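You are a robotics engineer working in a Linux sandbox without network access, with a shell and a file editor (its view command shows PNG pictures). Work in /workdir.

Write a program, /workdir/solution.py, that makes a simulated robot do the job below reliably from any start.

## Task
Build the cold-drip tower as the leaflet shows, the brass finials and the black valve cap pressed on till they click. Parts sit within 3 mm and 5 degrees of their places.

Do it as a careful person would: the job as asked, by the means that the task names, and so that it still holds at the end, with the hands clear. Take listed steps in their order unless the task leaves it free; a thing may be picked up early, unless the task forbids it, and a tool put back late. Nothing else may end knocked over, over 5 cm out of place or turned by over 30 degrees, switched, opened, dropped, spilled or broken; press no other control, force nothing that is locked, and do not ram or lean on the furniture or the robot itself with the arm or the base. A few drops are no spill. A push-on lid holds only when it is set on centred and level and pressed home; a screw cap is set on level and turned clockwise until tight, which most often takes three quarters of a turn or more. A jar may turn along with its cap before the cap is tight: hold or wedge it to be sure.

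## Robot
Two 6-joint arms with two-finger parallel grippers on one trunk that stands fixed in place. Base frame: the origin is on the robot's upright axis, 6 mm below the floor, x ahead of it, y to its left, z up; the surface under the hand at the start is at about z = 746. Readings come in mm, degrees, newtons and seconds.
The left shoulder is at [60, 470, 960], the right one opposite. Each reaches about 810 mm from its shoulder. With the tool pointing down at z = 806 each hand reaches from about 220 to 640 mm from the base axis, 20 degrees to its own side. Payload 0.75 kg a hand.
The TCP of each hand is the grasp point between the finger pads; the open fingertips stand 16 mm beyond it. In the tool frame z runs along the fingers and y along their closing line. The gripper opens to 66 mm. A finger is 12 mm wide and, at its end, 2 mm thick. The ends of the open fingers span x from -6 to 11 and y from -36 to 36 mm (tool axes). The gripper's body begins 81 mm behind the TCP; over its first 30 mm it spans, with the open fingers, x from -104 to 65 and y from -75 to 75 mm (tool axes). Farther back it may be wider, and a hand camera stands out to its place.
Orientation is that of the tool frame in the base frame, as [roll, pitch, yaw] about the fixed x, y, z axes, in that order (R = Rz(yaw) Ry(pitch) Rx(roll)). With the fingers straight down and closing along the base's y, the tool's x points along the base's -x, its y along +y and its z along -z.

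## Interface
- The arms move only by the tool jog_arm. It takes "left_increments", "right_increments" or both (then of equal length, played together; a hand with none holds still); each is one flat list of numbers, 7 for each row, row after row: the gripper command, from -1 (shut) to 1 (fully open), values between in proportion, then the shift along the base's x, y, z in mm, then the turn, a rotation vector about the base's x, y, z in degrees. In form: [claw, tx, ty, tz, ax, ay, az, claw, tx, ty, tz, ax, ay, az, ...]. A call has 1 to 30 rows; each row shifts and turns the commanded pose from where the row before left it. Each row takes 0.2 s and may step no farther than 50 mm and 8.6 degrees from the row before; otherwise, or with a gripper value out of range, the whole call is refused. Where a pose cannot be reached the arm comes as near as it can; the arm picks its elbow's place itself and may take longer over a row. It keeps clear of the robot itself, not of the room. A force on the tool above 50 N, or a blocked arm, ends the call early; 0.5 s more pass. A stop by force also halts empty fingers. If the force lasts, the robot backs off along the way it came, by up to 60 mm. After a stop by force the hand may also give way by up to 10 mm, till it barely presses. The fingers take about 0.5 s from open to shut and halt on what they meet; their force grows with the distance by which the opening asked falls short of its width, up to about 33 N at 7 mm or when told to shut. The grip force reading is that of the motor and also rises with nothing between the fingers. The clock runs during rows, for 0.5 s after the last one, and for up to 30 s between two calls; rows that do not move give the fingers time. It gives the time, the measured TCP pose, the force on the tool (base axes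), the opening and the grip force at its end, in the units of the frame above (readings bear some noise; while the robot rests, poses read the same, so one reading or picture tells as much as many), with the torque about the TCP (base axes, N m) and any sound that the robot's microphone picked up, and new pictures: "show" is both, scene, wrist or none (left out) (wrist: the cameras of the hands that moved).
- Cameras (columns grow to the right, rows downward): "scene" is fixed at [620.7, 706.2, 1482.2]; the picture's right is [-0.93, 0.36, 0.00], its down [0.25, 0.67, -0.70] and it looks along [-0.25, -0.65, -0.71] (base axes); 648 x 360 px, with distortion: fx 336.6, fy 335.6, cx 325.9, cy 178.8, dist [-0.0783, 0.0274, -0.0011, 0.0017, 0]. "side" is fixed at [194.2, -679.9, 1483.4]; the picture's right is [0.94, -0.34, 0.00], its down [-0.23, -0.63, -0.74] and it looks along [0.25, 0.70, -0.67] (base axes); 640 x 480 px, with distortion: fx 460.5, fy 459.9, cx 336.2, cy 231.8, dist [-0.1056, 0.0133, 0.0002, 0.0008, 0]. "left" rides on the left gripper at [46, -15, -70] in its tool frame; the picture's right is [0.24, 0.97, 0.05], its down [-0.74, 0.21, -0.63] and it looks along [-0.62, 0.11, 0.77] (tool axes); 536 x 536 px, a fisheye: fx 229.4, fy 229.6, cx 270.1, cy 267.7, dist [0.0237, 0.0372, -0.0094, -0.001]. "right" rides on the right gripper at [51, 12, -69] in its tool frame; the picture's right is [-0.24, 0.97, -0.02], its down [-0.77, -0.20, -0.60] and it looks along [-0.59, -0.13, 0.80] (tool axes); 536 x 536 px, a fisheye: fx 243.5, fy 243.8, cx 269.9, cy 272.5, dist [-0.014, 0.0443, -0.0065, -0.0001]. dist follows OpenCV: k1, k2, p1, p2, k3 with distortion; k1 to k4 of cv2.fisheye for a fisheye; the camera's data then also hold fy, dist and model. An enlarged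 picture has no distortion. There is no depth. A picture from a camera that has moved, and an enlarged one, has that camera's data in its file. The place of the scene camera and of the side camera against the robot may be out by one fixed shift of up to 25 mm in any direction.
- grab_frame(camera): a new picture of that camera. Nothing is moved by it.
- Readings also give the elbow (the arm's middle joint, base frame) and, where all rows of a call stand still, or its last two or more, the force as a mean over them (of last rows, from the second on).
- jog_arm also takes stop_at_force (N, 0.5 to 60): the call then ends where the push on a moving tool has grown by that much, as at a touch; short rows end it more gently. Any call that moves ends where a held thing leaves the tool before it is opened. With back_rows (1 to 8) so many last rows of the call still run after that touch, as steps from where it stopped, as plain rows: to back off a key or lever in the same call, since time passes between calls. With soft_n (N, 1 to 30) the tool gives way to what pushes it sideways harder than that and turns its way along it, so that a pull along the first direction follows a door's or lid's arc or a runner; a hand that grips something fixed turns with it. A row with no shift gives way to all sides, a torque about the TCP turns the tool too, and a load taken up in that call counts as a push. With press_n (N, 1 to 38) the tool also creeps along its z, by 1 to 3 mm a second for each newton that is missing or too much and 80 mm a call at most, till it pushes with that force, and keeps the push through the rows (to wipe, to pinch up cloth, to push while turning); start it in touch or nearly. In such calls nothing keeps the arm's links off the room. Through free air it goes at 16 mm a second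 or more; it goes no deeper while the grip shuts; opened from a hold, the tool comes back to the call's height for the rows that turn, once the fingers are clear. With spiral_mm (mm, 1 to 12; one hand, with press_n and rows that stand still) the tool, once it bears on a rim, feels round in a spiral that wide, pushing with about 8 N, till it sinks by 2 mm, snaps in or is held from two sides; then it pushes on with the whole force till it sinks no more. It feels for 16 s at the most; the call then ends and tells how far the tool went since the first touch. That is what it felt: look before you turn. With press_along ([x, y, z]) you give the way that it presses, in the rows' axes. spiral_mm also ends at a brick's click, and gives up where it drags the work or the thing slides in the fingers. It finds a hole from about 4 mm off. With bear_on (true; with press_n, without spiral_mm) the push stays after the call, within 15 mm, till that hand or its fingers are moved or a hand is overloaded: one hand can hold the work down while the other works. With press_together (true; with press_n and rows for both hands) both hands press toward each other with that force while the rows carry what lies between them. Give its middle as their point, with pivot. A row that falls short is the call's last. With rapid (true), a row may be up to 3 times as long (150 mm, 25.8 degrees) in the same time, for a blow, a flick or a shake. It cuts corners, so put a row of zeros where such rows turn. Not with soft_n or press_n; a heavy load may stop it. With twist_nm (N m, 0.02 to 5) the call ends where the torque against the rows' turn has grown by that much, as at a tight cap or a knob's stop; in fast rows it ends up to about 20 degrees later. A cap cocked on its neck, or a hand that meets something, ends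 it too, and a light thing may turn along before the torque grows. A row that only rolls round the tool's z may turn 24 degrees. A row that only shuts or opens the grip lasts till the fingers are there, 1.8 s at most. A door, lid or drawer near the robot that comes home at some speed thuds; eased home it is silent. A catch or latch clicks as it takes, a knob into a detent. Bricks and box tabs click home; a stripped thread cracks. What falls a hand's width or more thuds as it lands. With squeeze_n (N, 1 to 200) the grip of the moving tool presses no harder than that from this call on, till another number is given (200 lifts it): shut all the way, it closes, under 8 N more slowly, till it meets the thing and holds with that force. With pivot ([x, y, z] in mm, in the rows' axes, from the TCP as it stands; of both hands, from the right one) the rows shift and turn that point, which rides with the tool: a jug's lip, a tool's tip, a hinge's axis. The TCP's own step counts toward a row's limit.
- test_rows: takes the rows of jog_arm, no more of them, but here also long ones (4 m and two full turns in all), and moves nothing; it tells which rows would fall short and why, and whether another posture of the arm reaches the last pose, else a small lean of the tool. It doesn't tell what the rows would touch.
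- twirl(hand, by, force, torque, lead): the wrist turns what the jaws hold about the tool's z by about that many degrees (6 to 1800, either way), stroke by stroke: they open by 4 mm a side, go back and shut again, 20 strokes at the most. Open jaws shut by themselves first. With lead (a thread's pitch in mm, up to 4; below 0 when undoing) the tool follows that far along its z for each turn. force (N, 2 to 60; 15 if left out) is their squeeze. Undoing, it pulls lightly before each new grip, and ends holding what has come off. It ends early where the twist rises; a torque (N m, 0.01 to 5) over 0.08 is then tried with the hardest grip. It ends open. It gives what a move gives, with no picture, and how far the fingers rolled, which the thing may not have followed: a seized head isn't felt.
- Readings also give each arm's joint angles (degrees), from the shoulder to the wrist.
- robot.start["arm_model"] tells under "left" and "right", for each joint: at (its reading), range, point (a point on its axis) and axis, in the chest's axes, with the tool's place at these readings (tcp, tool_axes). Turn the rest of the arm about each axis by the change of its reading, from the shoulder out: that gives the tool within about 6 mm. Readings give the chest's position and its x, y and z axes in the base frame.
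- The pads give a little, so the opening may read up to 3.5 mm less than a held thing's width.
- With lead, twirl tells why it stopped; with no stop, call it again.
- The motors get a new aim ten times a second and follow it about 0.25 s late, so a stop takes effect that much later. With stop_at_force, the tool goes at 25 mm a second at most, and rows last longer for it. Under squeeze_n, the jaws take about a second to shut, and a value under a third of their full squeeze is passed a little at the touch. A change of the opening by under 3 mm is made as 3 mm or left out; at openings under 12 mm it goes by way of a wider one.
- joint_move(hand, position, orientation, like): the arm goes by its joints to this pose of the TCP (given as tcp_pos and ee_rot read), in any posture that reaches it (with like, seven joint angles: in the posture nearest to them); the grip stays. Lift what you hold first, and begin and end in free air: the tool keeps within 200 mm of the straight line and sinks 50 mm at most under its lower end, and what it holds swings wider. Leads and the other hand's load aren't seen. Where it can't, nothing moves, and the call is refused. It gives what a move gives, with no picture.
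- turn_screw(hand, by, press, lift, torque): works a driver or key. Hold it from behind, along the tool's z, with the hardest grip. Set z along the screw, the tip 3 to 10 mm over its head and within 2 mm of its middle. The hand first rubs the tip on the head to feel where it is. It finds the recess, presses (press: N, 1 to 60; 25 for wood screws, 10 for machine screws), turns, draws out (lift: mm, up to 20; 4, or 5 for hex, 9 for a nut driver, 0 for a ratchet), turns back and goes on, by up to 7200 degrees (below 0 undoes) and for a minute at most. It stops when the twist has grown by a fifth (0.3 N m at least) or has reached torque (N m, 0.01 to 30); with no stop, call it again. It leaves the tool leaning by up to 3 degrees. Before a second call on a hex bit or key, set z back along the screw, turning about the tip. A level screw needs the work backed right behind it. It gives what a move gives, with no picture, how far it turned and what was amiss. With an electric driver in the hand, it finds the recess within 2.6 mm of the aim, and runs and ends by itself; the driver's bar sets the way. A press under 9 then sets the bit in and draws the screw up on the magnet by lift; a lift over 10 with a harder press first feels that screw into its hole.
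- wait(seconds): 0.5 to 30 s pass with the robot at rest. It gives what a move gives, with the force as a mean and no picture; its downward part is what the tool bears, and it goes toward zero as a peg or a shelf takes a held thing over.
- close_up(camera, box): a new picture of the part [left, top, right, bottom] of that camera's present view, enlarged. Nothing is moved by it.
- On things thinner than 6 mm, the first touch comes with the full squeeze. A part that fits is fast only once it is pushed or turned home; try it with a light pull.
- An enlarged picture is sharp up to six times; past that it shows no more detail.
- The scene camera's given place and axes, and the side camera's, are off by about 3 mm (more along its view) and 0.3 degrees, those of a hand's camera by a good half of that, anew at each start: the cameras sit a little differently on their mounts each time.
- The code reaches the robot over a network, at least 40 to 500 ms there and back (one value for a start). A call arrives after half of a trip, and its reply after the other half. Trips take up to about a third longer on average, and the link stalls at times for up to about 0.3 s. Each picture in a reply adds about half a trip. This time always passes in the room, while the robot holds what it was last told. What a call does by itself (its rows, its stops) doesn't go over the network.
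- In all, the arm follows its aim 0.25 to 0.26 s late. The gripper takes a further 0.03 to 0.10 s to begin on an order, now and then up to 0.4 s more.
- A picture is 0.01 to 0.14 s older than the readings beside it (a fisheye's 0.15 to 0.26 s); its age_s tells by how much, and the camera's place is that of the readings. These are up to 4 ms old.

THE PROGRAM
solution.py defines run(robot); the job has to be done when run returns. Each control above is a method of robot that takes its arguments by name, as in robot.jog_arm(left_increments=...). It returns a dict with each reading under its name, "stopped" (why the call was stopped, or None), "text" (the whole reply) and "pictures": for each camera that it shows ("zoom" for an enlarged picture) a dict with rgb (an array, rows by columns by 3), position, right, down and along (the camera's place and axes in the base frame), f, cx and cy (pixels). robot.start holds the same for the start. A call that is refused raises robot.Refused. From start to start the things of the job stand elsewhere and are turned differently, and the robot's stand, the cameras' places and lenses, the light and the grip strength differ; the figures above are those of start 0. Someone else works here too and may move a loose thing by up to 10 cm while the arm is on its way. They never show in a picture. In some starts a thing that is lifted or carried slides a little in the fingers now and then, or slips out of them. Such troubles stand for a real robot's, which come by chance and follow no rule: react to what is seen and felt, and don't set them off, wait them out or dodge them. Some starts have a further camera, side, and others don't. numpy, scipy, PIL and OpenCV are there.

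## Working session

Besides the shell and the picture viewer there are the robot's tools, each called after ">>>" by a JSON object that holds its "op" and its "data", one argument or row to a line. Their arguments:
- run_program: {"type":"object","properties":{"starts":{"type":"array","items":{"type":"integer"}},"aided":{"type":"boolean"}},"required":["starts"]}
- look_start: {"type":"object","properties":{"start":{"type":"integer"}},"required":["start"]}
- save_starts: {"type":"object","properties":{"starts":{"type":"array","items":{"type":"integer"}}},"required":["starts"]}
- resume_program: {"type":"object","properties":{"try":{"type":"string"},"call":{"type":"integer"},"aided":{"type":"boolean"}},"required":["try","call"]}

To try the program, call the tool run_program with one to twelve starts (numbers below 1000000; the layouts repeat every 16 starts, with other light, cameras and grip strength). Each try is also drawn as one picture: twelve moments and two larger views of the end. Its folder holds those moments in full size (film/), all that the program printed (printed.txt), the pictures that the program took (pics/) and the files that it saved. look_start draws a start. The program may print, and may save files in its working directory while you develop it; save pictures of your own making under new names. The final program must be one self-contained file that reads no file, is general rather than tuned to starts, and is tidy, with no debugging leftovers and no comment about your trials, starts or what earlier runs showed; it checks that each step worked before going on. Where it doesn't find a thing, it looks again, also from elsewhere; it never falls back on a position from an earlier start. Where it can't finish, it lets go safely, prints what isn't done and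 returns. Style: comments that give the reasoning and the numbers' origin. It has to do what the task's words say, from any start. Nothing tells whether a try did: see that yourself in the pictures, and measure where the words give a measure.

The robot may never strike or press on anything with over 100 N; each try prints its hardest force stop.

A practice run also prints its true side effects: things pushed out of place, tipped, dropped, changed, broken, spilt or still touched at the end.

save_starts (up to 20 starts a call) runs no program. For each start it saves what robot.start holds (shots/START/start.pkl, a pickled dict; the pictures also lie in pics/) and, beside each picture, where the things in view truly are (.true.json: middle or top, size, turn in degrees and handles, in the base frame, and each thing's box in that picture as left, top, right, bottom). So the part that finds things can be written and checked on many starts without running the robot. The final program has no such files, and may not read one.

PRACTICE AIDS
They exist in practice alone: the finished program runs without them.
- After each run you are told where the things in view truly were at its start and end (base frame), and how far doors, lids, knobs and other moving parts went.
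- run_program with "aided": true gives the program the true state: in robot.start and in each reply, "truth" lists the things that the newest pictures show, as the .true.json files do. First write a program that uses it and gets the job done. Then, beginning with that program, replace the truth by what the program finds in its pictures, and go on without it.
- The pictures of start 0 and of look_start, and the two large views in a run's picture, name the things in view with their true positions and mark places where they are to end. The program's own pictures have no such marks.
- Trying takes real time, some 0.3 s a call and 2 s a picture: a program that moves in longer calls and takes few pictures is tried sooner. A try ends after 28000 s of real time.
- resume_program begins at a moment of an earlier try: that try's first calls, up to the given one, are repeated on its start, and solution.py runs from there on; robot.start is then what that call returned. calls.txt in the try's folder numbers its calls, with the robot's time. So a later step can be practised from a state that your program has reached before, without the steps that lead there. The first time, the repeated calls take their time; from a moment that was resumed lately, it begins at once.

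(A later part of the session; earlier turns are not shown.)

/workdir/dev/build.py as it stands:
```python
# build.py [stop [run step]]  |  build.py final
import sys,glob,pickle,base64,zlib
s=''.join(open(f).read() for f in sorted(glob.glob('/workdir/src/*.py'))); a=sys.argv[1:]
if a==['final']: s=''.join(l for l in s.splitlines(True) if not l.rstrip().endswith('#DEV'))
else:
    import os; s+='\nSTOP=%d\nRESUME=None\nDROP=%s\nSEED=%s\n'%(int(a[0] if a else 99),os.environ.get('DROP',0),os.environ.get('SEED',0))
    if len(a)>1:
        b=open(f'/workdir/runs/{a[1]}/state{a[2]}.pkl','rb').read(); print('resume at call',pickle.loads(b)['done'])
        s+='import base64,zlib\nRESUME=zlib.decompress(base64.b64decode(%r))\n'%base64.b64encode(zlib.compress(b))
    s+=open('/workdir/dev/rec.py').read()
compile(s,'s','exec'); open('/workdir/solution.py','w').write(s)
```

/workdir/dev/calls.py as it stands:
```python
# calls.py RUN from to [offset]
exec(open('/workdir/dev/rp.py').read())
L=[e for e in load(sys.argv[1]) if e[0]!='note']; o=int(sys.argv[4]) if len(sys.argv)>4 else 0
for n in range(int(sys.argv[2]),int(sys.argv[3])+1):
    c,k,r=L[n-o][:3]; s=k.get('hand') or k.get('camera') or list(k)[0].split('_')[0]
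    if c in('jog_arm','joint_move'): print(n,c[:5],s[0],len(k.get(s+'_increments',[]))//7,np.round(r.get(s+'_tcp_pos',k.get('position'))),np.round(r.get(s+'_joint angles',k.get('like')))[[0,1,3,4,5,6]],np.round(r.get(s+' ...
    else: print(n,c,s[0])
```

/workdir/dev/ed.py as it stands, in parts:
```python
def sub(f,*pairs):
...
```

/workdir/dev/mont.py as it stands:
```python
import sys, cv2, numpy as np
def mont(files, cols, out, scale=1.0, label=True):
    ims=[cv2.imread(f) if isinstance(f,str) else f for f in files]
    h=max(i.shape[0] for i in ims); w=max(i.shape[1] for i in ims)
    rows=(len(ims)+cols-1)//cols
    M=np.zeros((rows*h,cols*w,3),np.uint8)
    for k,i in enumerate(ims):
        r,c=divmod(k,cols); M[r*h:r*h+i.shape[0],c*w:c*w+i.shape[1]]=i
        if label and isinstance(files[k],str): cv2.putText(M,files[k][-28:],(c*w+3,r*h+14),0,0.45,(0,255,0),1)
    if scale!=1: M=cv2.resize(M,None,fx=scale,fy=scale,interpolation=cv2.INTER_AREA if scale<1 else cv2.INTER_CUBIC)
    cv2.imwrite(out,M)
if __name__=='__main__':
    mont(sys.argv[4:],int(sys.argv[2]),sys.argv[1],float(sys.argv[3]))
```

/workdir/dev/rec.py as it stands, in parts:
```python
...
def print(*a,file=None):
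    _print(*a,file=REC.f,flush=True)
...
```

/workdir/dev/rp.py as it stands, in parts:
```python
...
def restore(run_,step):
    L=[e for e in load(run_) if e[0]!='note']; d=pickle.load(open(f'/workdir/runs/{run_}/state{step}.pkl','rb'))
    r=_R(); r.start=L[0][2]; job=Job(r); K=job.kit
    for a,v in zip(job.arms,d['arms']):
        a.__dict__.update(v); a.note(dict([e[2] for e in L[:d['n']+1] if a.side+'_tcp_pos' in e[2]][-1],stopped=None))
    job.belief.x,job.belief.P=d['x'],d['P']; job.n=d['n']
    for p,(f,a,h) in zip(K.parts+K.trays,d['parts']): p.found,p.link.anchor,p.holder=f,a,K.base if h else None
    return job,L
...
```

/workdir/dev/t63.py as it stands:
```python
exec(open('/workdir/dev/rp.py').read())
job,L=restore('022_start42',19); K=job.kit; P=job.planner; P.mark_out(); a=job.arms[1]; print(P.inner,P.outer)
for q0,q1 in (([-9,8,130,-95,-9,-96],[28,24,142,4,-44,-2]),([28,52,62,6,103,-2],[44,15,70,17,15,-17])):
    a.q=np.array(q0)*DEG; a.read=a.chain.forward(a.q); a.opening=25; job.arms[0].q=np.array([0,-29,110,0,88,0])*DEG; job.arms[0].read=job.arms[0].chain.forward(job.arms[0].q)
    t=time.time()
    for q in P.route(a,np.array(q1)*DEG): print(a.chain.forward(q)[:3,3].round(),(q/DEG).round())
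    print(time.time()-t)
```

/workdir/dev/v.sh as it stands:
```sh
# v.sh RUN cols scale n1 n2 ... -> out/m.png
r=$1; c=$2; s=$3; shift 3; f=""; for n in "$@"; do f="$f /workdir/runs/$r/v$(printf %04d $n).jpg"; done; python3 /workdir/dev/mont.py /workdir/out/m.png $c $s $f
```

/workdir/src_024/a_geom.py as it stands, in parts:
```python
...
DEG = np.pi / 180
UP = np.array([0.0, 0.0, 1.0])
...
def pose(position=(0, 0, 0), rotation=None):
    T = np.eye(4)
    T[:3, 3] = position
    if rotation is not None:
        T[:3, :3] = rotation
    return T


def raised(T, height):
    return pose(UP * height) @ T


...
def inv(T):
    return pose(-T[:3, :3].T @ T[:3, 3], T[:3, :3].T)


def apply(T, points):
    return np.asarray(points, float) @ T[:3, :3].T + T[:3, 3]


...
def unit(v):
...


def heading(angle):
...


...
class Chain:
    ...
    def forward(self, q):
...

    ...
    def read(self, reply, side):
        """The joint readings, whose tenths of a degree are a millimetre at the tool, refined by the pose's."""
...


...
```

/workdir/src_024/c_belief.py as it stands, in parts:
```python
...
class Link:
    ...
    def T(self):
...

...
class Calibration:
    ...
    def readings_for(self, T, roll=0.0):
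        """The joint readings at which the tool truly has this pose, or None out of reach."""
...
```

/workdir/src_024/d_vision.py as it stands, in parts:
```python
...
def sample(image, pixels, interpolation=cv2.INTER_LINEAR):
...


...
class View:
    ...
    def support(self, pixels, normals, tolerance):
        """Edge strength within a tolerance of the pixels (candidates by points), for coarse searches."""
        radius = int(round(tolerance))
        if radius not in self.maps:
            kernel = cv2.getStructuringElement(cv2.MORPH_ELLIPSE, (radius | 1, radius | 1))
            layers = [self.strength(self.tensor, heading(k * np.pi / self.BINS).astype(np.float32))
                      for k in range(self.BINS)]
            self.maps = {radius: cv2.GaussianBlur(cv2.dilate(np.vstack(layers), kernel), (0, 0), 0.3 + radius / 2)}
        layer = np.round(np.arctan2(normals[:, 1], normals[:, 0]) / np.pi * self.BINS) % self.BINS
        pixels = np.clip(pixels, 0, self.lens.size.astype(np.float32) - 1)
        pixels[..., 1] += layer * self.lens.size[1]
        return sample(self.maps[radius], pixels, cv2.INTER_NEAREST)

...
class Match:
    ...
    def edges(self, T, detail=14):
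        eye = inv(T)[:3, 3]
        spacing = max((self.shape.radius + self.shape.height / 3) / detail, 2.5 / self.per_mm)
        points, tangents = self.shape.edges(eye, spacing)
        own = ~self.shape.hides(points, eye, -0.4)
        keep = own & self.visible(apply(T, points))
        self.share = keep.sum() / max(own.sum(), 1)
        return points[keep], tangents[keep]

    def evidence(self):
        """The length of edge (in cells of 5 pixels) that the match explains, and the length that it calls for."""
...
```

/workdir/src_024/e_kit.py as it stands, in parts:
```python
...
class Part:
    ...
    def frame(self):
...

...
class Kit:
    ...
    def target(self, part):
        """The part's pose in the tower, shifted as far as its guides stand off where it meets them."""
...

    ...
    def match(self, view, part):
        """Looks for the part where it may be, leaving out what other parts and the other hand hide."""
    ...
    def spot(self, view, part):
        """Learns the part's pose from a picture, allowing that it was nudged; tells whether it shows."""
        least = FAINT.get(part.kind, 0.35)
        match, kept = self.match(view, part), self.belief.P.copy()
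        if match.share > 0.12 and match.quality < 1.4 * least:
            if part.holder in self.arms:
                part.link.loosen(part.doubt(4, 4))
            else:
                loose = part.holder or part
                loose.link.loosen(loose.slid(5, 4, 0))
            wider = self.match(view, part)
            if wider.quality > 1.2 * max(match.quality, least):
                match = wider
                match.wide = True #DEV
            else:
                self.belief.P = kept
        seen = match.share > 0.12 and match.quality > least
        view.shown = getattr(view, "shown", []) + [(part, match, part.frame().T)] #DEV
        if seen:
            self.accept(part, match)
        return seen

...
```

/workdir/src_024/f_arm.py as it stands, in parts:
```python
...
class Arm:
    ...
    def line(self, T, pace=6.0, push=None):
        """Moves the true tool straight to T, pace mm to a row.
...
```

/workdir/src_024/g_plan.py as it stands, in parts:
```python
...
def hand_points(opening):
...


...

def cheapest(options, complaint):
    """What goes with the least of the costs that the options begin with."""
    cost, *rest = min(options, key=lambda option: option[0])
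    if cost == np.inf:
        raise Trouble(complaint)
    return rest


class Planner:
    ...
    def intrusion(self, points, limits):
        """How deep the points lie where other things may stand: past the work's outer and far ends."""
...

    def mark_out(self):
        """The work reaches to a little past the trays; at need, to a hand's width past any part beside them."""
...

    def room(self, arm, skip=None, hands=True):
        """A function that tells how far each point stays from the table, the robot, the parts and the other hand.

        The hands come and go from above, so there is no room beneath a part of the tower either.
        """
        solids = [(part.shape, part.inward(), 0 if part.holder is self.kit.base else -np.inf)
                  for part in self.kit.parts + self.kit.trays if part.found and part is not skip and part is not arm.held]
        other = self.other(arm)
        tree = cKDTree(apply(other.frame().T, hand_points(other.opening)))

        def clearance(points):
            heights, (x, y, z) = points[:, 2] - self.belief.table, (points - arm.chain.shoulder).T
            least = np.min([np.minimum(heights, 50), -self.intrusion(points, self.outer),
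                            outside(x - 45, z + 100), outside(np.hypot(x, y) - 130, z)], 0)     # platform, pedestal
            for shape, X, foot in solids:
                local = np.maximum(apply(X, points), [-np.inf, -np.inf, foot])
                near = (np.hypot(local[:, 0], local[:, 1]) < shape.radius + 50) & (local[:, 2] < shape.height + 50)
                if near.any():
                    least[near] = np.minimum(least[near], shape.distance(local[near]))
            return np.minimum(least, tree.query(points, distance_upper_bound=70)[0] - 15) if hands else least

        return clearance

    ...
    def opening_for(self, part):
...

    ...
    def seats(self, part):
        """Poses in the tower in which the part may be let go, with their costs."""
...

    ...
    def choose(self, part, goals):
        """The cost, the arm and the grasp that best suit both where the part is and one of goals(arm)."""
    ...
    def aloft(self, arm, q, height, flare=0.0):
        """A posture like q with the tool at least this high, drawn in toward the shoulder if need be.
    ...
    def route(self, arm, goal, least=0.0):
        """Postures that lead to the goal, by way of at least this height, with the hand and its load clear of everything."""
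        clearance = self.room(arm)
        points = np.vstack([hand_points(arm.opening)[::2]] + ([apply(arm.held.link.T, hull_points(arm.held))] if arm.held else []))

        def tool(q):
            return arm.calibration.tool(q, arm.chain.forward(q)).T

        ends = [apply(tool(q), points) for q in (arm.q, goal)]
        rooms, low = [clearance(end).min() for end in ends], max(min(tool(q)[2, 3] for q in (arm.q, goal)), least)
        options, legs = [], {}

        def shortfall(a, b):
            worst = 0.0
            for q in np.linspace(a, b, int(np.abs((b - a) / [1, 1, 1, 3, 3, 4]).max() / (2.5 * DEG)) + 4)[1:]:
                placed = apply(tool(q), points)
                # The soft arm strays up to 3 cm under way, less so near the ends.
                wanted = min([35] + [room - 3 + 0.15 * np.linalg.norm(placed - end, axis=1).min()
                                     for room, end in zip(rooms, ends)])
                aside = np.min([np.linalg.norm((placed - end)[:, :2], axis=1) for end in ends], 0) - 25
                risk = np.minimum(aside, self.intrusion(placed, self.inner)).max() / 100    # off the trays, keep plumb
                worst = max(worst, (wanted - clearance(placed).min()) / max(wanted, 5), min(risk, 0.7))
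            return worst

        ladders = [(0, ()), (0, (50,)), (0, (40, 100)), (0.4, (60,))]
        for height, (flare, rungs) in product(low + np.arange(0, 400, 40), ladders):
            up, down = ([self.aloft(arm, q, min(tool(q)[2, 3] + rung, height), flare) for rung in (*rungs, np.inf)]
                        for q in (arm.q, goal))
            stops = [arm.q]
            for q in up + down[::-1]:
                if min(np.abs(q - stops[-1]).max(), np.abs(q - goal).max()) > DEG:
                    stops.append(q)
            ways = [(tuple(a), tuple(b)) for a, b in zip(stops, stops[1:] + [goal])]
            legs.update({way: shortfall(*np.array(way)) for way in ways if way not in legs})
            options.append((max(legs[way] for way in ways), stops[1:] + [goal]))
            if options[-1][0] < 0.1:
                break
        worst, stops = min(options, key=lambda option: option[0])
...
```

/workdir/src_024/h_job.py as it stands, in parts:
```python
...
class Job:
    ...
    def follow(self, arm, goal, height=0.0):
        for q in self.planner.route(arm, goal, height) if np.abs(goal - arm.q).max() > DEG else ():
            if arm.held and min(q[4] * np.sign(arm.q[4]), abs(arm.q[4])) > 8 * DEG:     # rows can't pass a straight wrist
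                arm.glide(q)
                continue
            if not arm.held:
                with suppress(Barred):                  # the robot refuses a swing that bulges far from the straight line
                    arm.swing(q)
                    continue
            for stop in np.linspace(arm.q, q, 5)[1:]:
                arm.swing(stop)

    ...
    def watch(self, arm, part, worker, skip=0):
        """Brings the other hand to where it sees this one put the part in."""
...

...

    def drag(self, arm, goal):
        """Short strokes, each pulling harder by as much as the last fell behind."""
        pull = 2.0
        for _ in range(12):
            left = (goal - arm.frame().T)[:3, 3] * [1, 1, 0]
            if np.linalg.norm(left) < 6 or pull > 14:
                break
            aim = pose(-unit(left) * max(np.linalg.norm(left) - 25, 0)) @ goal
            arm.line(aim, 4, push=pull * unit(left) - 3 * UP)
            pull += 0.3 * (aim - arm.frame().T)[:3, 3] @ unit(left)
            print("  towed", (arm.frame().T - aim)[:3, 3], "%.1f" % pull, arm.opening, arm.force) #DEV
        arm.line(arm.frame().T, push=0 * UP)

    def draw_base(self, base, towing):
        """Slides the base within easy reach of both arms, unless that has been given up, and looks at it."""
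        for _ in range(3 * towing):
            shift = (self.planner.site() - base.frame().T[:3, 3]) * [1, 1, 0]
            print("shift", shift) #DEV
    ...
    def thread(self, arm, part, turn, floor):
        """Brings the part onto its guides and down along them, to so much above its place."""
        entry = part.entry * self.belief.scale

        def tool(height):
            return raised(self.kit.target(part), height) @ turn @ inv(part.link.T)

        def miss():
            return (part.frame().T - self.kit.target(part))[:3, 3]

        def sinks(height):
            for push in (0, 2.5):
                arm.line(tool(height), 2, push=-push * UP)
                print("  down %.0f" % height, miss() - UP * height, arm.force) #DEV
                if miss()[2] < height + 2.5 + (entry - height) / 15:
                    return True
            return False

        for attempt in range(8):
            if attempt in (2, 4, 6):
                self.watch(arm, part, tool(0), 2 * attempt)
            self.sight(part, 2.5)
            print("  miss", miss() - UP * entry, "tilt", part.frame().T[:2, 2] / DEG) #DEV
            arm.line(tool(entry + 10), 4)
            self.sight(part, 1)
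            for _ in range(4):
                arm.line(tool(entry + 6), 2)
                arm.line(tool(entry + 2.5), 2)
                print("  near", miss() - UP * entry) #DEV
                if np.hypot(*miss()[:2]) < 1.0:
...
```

```bash
cd /workdir && awk '/== step 9/,/== step 10/' runs/024_start43/trace.txt | cut -c1-120 | grep "#\|stuck" | tail -32 | awk 'NR%2==0 || /stuck/' | cut -c1-100; sh dev/v.sh 024_start43 4 0.6 347 348 350 351 356 357 359 360; python3 dev/calls.py 024_start43 344 349
```

```text
   #385 r shel q72 s22 u4 d2.0, dark q0 s10 u0 d0.0!, pale q76 s79 u1 d0.8
   #388 r shel q50 s22 u7 d1.3, dark q83 s19 u10 d0.8, pale q76 s79 u0 d0.3
stuck pale post [ 1.1 -1.7 -0.9]
   #394 l shel q0 s0 u0 d0.0!, dark q0 s0 u0 d0.0!, pale q77 s70 u0 d1.2
   #397 l shel q0 s1 u0 d0.0!, dark q0 s0 u0 d0.0!, pale q79 s81 u0 d0.4
stuck pale post [ 1.4 -1.5 -0.2]
   #404 r shel q63 s36 u0 d0.3, dark q0 s12 u0 d0.0!, pale q73 s83 u2 d0.7
   #407 r shel q60 s34 u1 d0.4, dark q79 s18 u0 d0.1, pale q71 s83 u2 d0.4
stuck pale post [ 1.4 -1.8 -0.3]
   #423 l shel q0 s0 u0 d0.0!, dark q0 s0 u0 d0.0!, pale q79 s72 u0 d1.0
   #426 l shel q0 s1 u0 d0.0!, dark q0 s0 u0 d0.0!, pale q76 s79 u0 d0.6
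stuck pale post [ 2.7 -2.7 -0.5]
   #433 r shel q75 s17 u4 d2.5, dark q0 s10 u0 d0.0!, pale q83 s68 u2 d1.1
   #436 r shel q76 s17 u13 d1.9, dark q73 s15 u4 d0.5, pale q82 s67 u1 d0.3
stuck pale post [ 0.2 -2.7 -0.8]
   #441 l pale q76 s69 u0 d0.7
   #446 r shel q70 s33 u0 d0.5, dark q59 s19 u2 d0.1, pale q63 s81 u1 d0.5
   #449 r shel q66 s28 u0 d0.1, dark q65 s17 u1 d0.1, pale q60 s80 u1 d0.3
   #466 r shel q79 s23 u0 d0.6, dark q0 s4 u0 d0.0!, pale q61 s95 u2 d0.8
344 joint r 0 [ 446. -143. 1040.] [ 33.   5.  99.  31.  38. -48.] [4. 3. 1.] 66.1  
345 jog_a l 10 [576. 357. 975.] [ 17.  16.  92. -18.  43.  38.] [-0.  0. -3.] 17.9  
346 jog_a l 24 [511.   1. 977.] [45. 40. 52.  3. 54.  1.] [-6.  6. -3.] 17.9  
347 close_up l
348 close_up r
349 jog_a l 8 [513.  -1. 960.] [45. 41. 54.  3. 51.  2.] [ 0. -1.  2.] 17.9  
```

View /workdir/out/m.png

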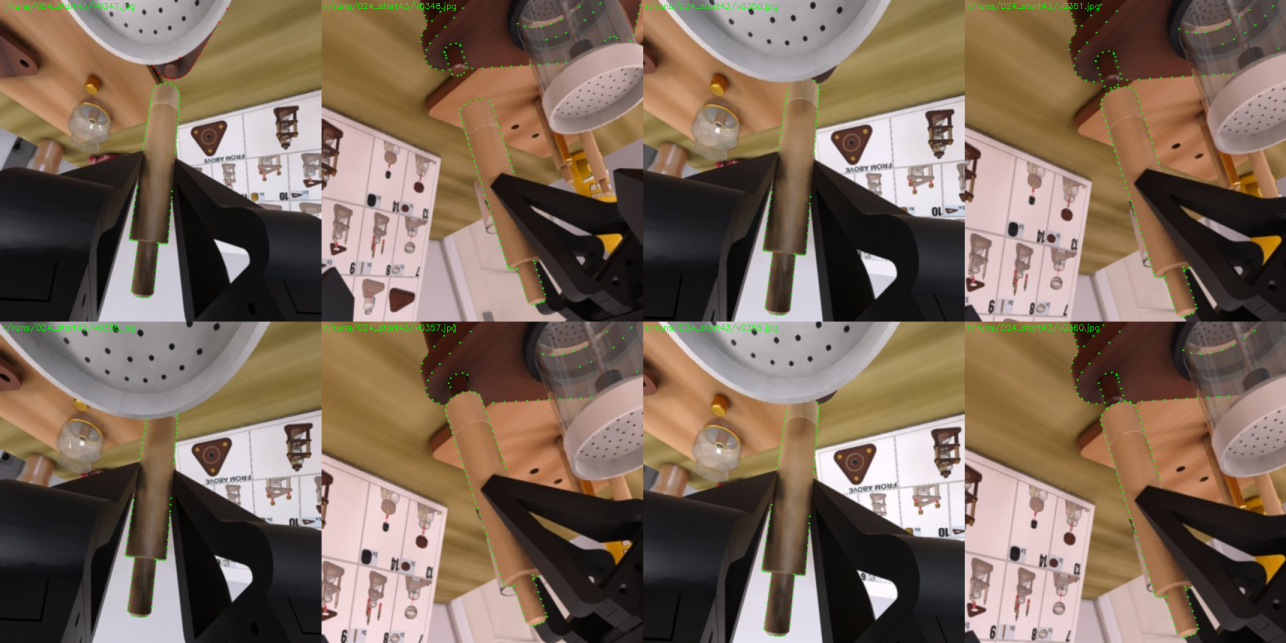

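```bash
cd /workdir && cat > /tmp/e1.py <<'E'
import sys; sys.path.insert(0,'dev')
from ed import sub
sub('src/d_vision.py','''        self.share = keep.sum() / max(own.sum(), 1)
''','''        self.share = keep.sum() / max(own.sum(), 1)
        if 5 < keep.sum() < 20 and detail < 20:         # little of it shows, as of a post under its shelf
            return self.edges(T, 2 * detail)
''',
'''            self.maps = {radius: cv2.GaussianBlur(cv2.dilate(np.vstack(layers), kernel), (0, 0), 0.3 + radius / 2)}''',
'''            layers = cv2.GaussianBlur(cv2.dilate(np.vstack(layers), kernel), (0, 0), 0.3 + radius / 2)
            self.maps = {radius: cv2.convertScaleAbs(layers, alpha=255)}''',
'return sample(self.maps[radius], pixels, cv2.INTER_NEAREST)','return sample(self.maps[radius], pixels, cv2.INTER_NEAREST) / np.float32(255)')
sub('src/e_kit.py','seen = match.share > 0.12 and match.quality > least','seen = match.share > 0.06 and match.quality > (least if match.share > 0.12 else 0.7)')
sub('src/h_job.py',
 ('    def drag(self','        arm.line(arm.frame().T, push=0 * UP)'),'''    def drag(self, arm, goal):
        """Short strokes, each pulling harder by as much as the last fell behind.

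        An arm that trails its command also bears down, which makes the base stick; so it must not trail far.
        """
        force, stroke = 3 * unit((goal - arm.frame().T)[:3, 3]) - 3 * UP, 8
        for _ in range(30):
            left = (goal - arm.frame().T)[:3, 3] * [1, 1, 0]
            if np.linalg.norm(left) < 6 or np.linalg.norm(force) > 20:
                break
            aim = pose(-unit(left) * max(np.linalg.norm(left) - stroke, 0)) @ goal
            arm.line(aim, 4, push=force)
            behind = (aim - arm.frame().T)[:3, 3]
            force = np.clip(force + behind * [0.3, 0.3, 0.6], [-20, -20, -7], [20, 20, -2])
            stroke = max(20 - 2 * np.linalg.norm(behind), 8)
            print("  towed", -behind, "%.1f" % np.hypot(*force[:2]), arm.opening, arm.force) #DEV
''',
 '''        entry = part.entry * self.belief.scale

        def tool(height):
            return raised(self.kit.target(part), height) @ turn @ inv(part.link.T)

        def miss():
            return (part.frame().T - self.kit.target(part))[:3, 3]
''','''        entry, aside = part.entry * self.belief.scale, np.zeros(3)

        def tool(height):
            return pose(aside + UP * height) @ self.kit.target(part) @ turn @ inv(part.link.T)

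        def miss():
            return (part.frame().T - self.kit.target(part))[:3, 3] - aside
''',
 '''        for attempt in range(8):
            if attempt in (2, 4, 6):
                self.watch(arm, part, tool(0), 2 * attempt)
''','''        for attempt in range(9):
            if attempt in (2, 5):                       # look afresh, from higher up and from elsewhere
                arm.line(tool(entry + 35), 4)
                self.watch(arm, part, tool(0), 2 * attempt)
            aside = 1.6 * heading(2.4 * attempt) * (attempt > 2)    # what the pictures get wrong is found by trying
''')
sub('src/g_plan.py','''            stops = [arm.q]
            for q in up + down[::-1]:''','''            stops = [arm.q]
            for q in up + unwinding(up[-1], down[-1]) + down[::-1]:''',
'''def cheapest(''','''def straightens(a, b):
    """Whether the wrist comes to be about straight between two postures."""
    return min(b[4] * np.sign(a[4]), abs(a[4])) < 8 * DEG


def unwinding(a, b):
    """Postures between a and b that unroll the forearm; the robot finds no way past a straight wrist otherwise."""
    return [np.r_[q[:3], 0, np.sign(q[4]) * 12 * DEG, np.clip(q[5] + q[3], -2.8, 2.8)]
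            for q in (a, b) if straightens(a, b) and abs(q[3]) > 50 * DEG]


def cheapest(''')
sub('src/h_job.py',"if arm.held and min(q[4] * np.sign(arm.q[4]), abs(arm.q[4])) > 8 * DEG:     # rows","if arm.held and not straightens(arm.q, q):  # rows")
E
python3 /tmp/e1.py; cat > dev/t57.py <<'E'
exec(open('/workdir/dev/rp.py').read())
for r,st in (('024_start47',19),):
    job,L=restore(r,st); K=job.kit; P=job.planner; P.mark_out(); part=K.parts[st]
    cost,arm,grasp=P.choose(part,lambda a:P.seats(part)); T=part.frame().T@grasp; arm.opening=P.opening_for(part)
    print(r,cost,arm.side,part.frame().T[:3,3],T[:3,2],P.inner,P.outer,arm.q/DEG,arm.read[:3,3])
    g=arm.calibration.readings_for(raised(T,40),0); c=P.room(arm)
    for h in range(780,1150,40):
        q=P.aloft(arm,g,h); U=arm.calibration.tool(q,arm.chain.forward(q)).T; pts=apply(U,hand_points(arm.opening)); print(h,(q/DEG).round(),c(pts).min().round(),P.intrusion(pts,P.outer).max().round())
    print([arm.chain.forward(q)[:3,3].round() for q in P.route(arm,g)])
E
python3 dev/t57.py 2>&1 | tail -22 | cut -c1-220
```

```text
024_start47 3.1488993025522425 right [ 583.38 -388.54  736.68] [ 0.72  0.25 -0.64] [525.93 436.31 720.6 ] [525.93 527.91 720.6 ] [ -2.69 -28.92 110.07   0.42  88.31  -2.78] [ 300.2 -479.8 1101.3]
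780 [  5.  33. 115. -32. -20.  25.] 10.0 -10.0
820 [  5.  29. 115. -38. -17.  31.] 10.0 -10.0
860 [  5.  23. 115. -54. -13.  48.] 10.0 -10.0
900 [  5.  18. 114. -84. -11.  78.] 10.0 -10.0
940 [   5.   13.  112. -118.  -12.  113.] 10.0 -10.0
980 [  5.   9. 109.  41.  17. -45.] 21.0 -21.0
1020 [  5.   6. 104.  30.  23. -33.] 46.0 -46.0
1060 [  5.   4.  99.  23.  30. -26.] 50.0 -64.0
1100 [  5.   2.  93.  19.  37. -21.] 50.0 -96.0
1140 [  5.   2.  86.  17.  44. -18.] 50.0 -136.0
  route shortfall 1.06 [50. 10.]
Traceback (most recent call last):
  File "/workdir/dev/t57.py", line 9, in <module>
    print([arm.chain.forward(q)[:3,3].round() for q in P.route(arm,g)])
                                                       ~~~~~~~^^^^^^^
  File "/workdir/src/g_plan.py", line 336, in route
    raise Barred("no free way")
Barred: no free way
```

```bash
cd /workdir && cat > /tmp/e1.py <<'E'
import sys; sys.path.insert(0,'dev')
from ed import sub
sub('src/g_plan.py','def room(self, arm, skip=None, hands=True):','def room(self, arm, skip=None, hands=True, slack=0):',
'-self.intrusion(points, self.outer),','slack - self.intrusion(points, self.outer),',
'''        clearance = self.room(arm)
        points = np.vstack([hand''','''        clearance = self.room(arm, slack=45)
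        points = np.vstack([hand''',
'risk = np.minimum(aside, self.intrusion(placed, self.inner)).max() / 100 ','risk = np.minimum(aside, self.intrusion(placed, self.inner) + 35).max() / 100')
E
python3 /tmp/e1.py; python3 dev/t57.py 2>&1 | tail -2 | cut -c1-220; sed -i 's/for q0,q1 in (/for q0,q1 in (([-15,17,135,-50,-30,26],[28,40,60,25,87,40]),/' dev/t63.py; python3 dev/t63.py; python3 dev/build.py 1
```

```text
  route shortfall 0.19 [50. 28.]
[array([ 575., -387.,  996.]), array([ 576., -388.,  845.]), array([ 576., -388.,  795.])]
[506.39 486.33 767.35] [506.39 564.43 767.35]
[ 491. -499. 1007.] [ -15.   -7.  125. -114.  -28.   98.]
[ 521. -594. 1069.] [-15.  -7. 125.   0. -12. -17.]
[ 472. -157. 1010.] [ 28.  39.  44.  25. 103.  46.]
[ 473. -155.  919.] [28. 40. 60. 25. 87. 40.]
0.5591638088226318
[ 494. -498. 1018.] [  -9.   -8.  117. -156.  -30.  -32.]
[ 554. -549. 1137.] [  -9.   -8.  117.    0.  -12. -160.]
[ 428. -273. 1012.] [ 28. -14. 133.  17.   3. -15.]
[ 434. -282.  813.] [ 28.  24. 142.   4. -44.  -2.]
0.5562901496887207
[ 441. -247.  967.] [ 28.  42.  49.   6. 121.  -1.]
[ 503.  -21. 1228.] [ 44.  15.  70.  17.  15. -17.]
0.26149487495422363
```

```bash
cd /workdir && wc -l src/*.py && ls
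```

```text
   195 src/a_geom.py
   278 src/b_shapes.py
   170 src/c_belief.py
   256 src/d_vision.py
   364 src/e_kit.py
   156 src/f_arm.py
   359 src/g_plan.py
   524 src/h_job.py
  2302 total
dev
out
pics
runs
shots
solution.py
src
src_020
src_021
src_024
start0
```

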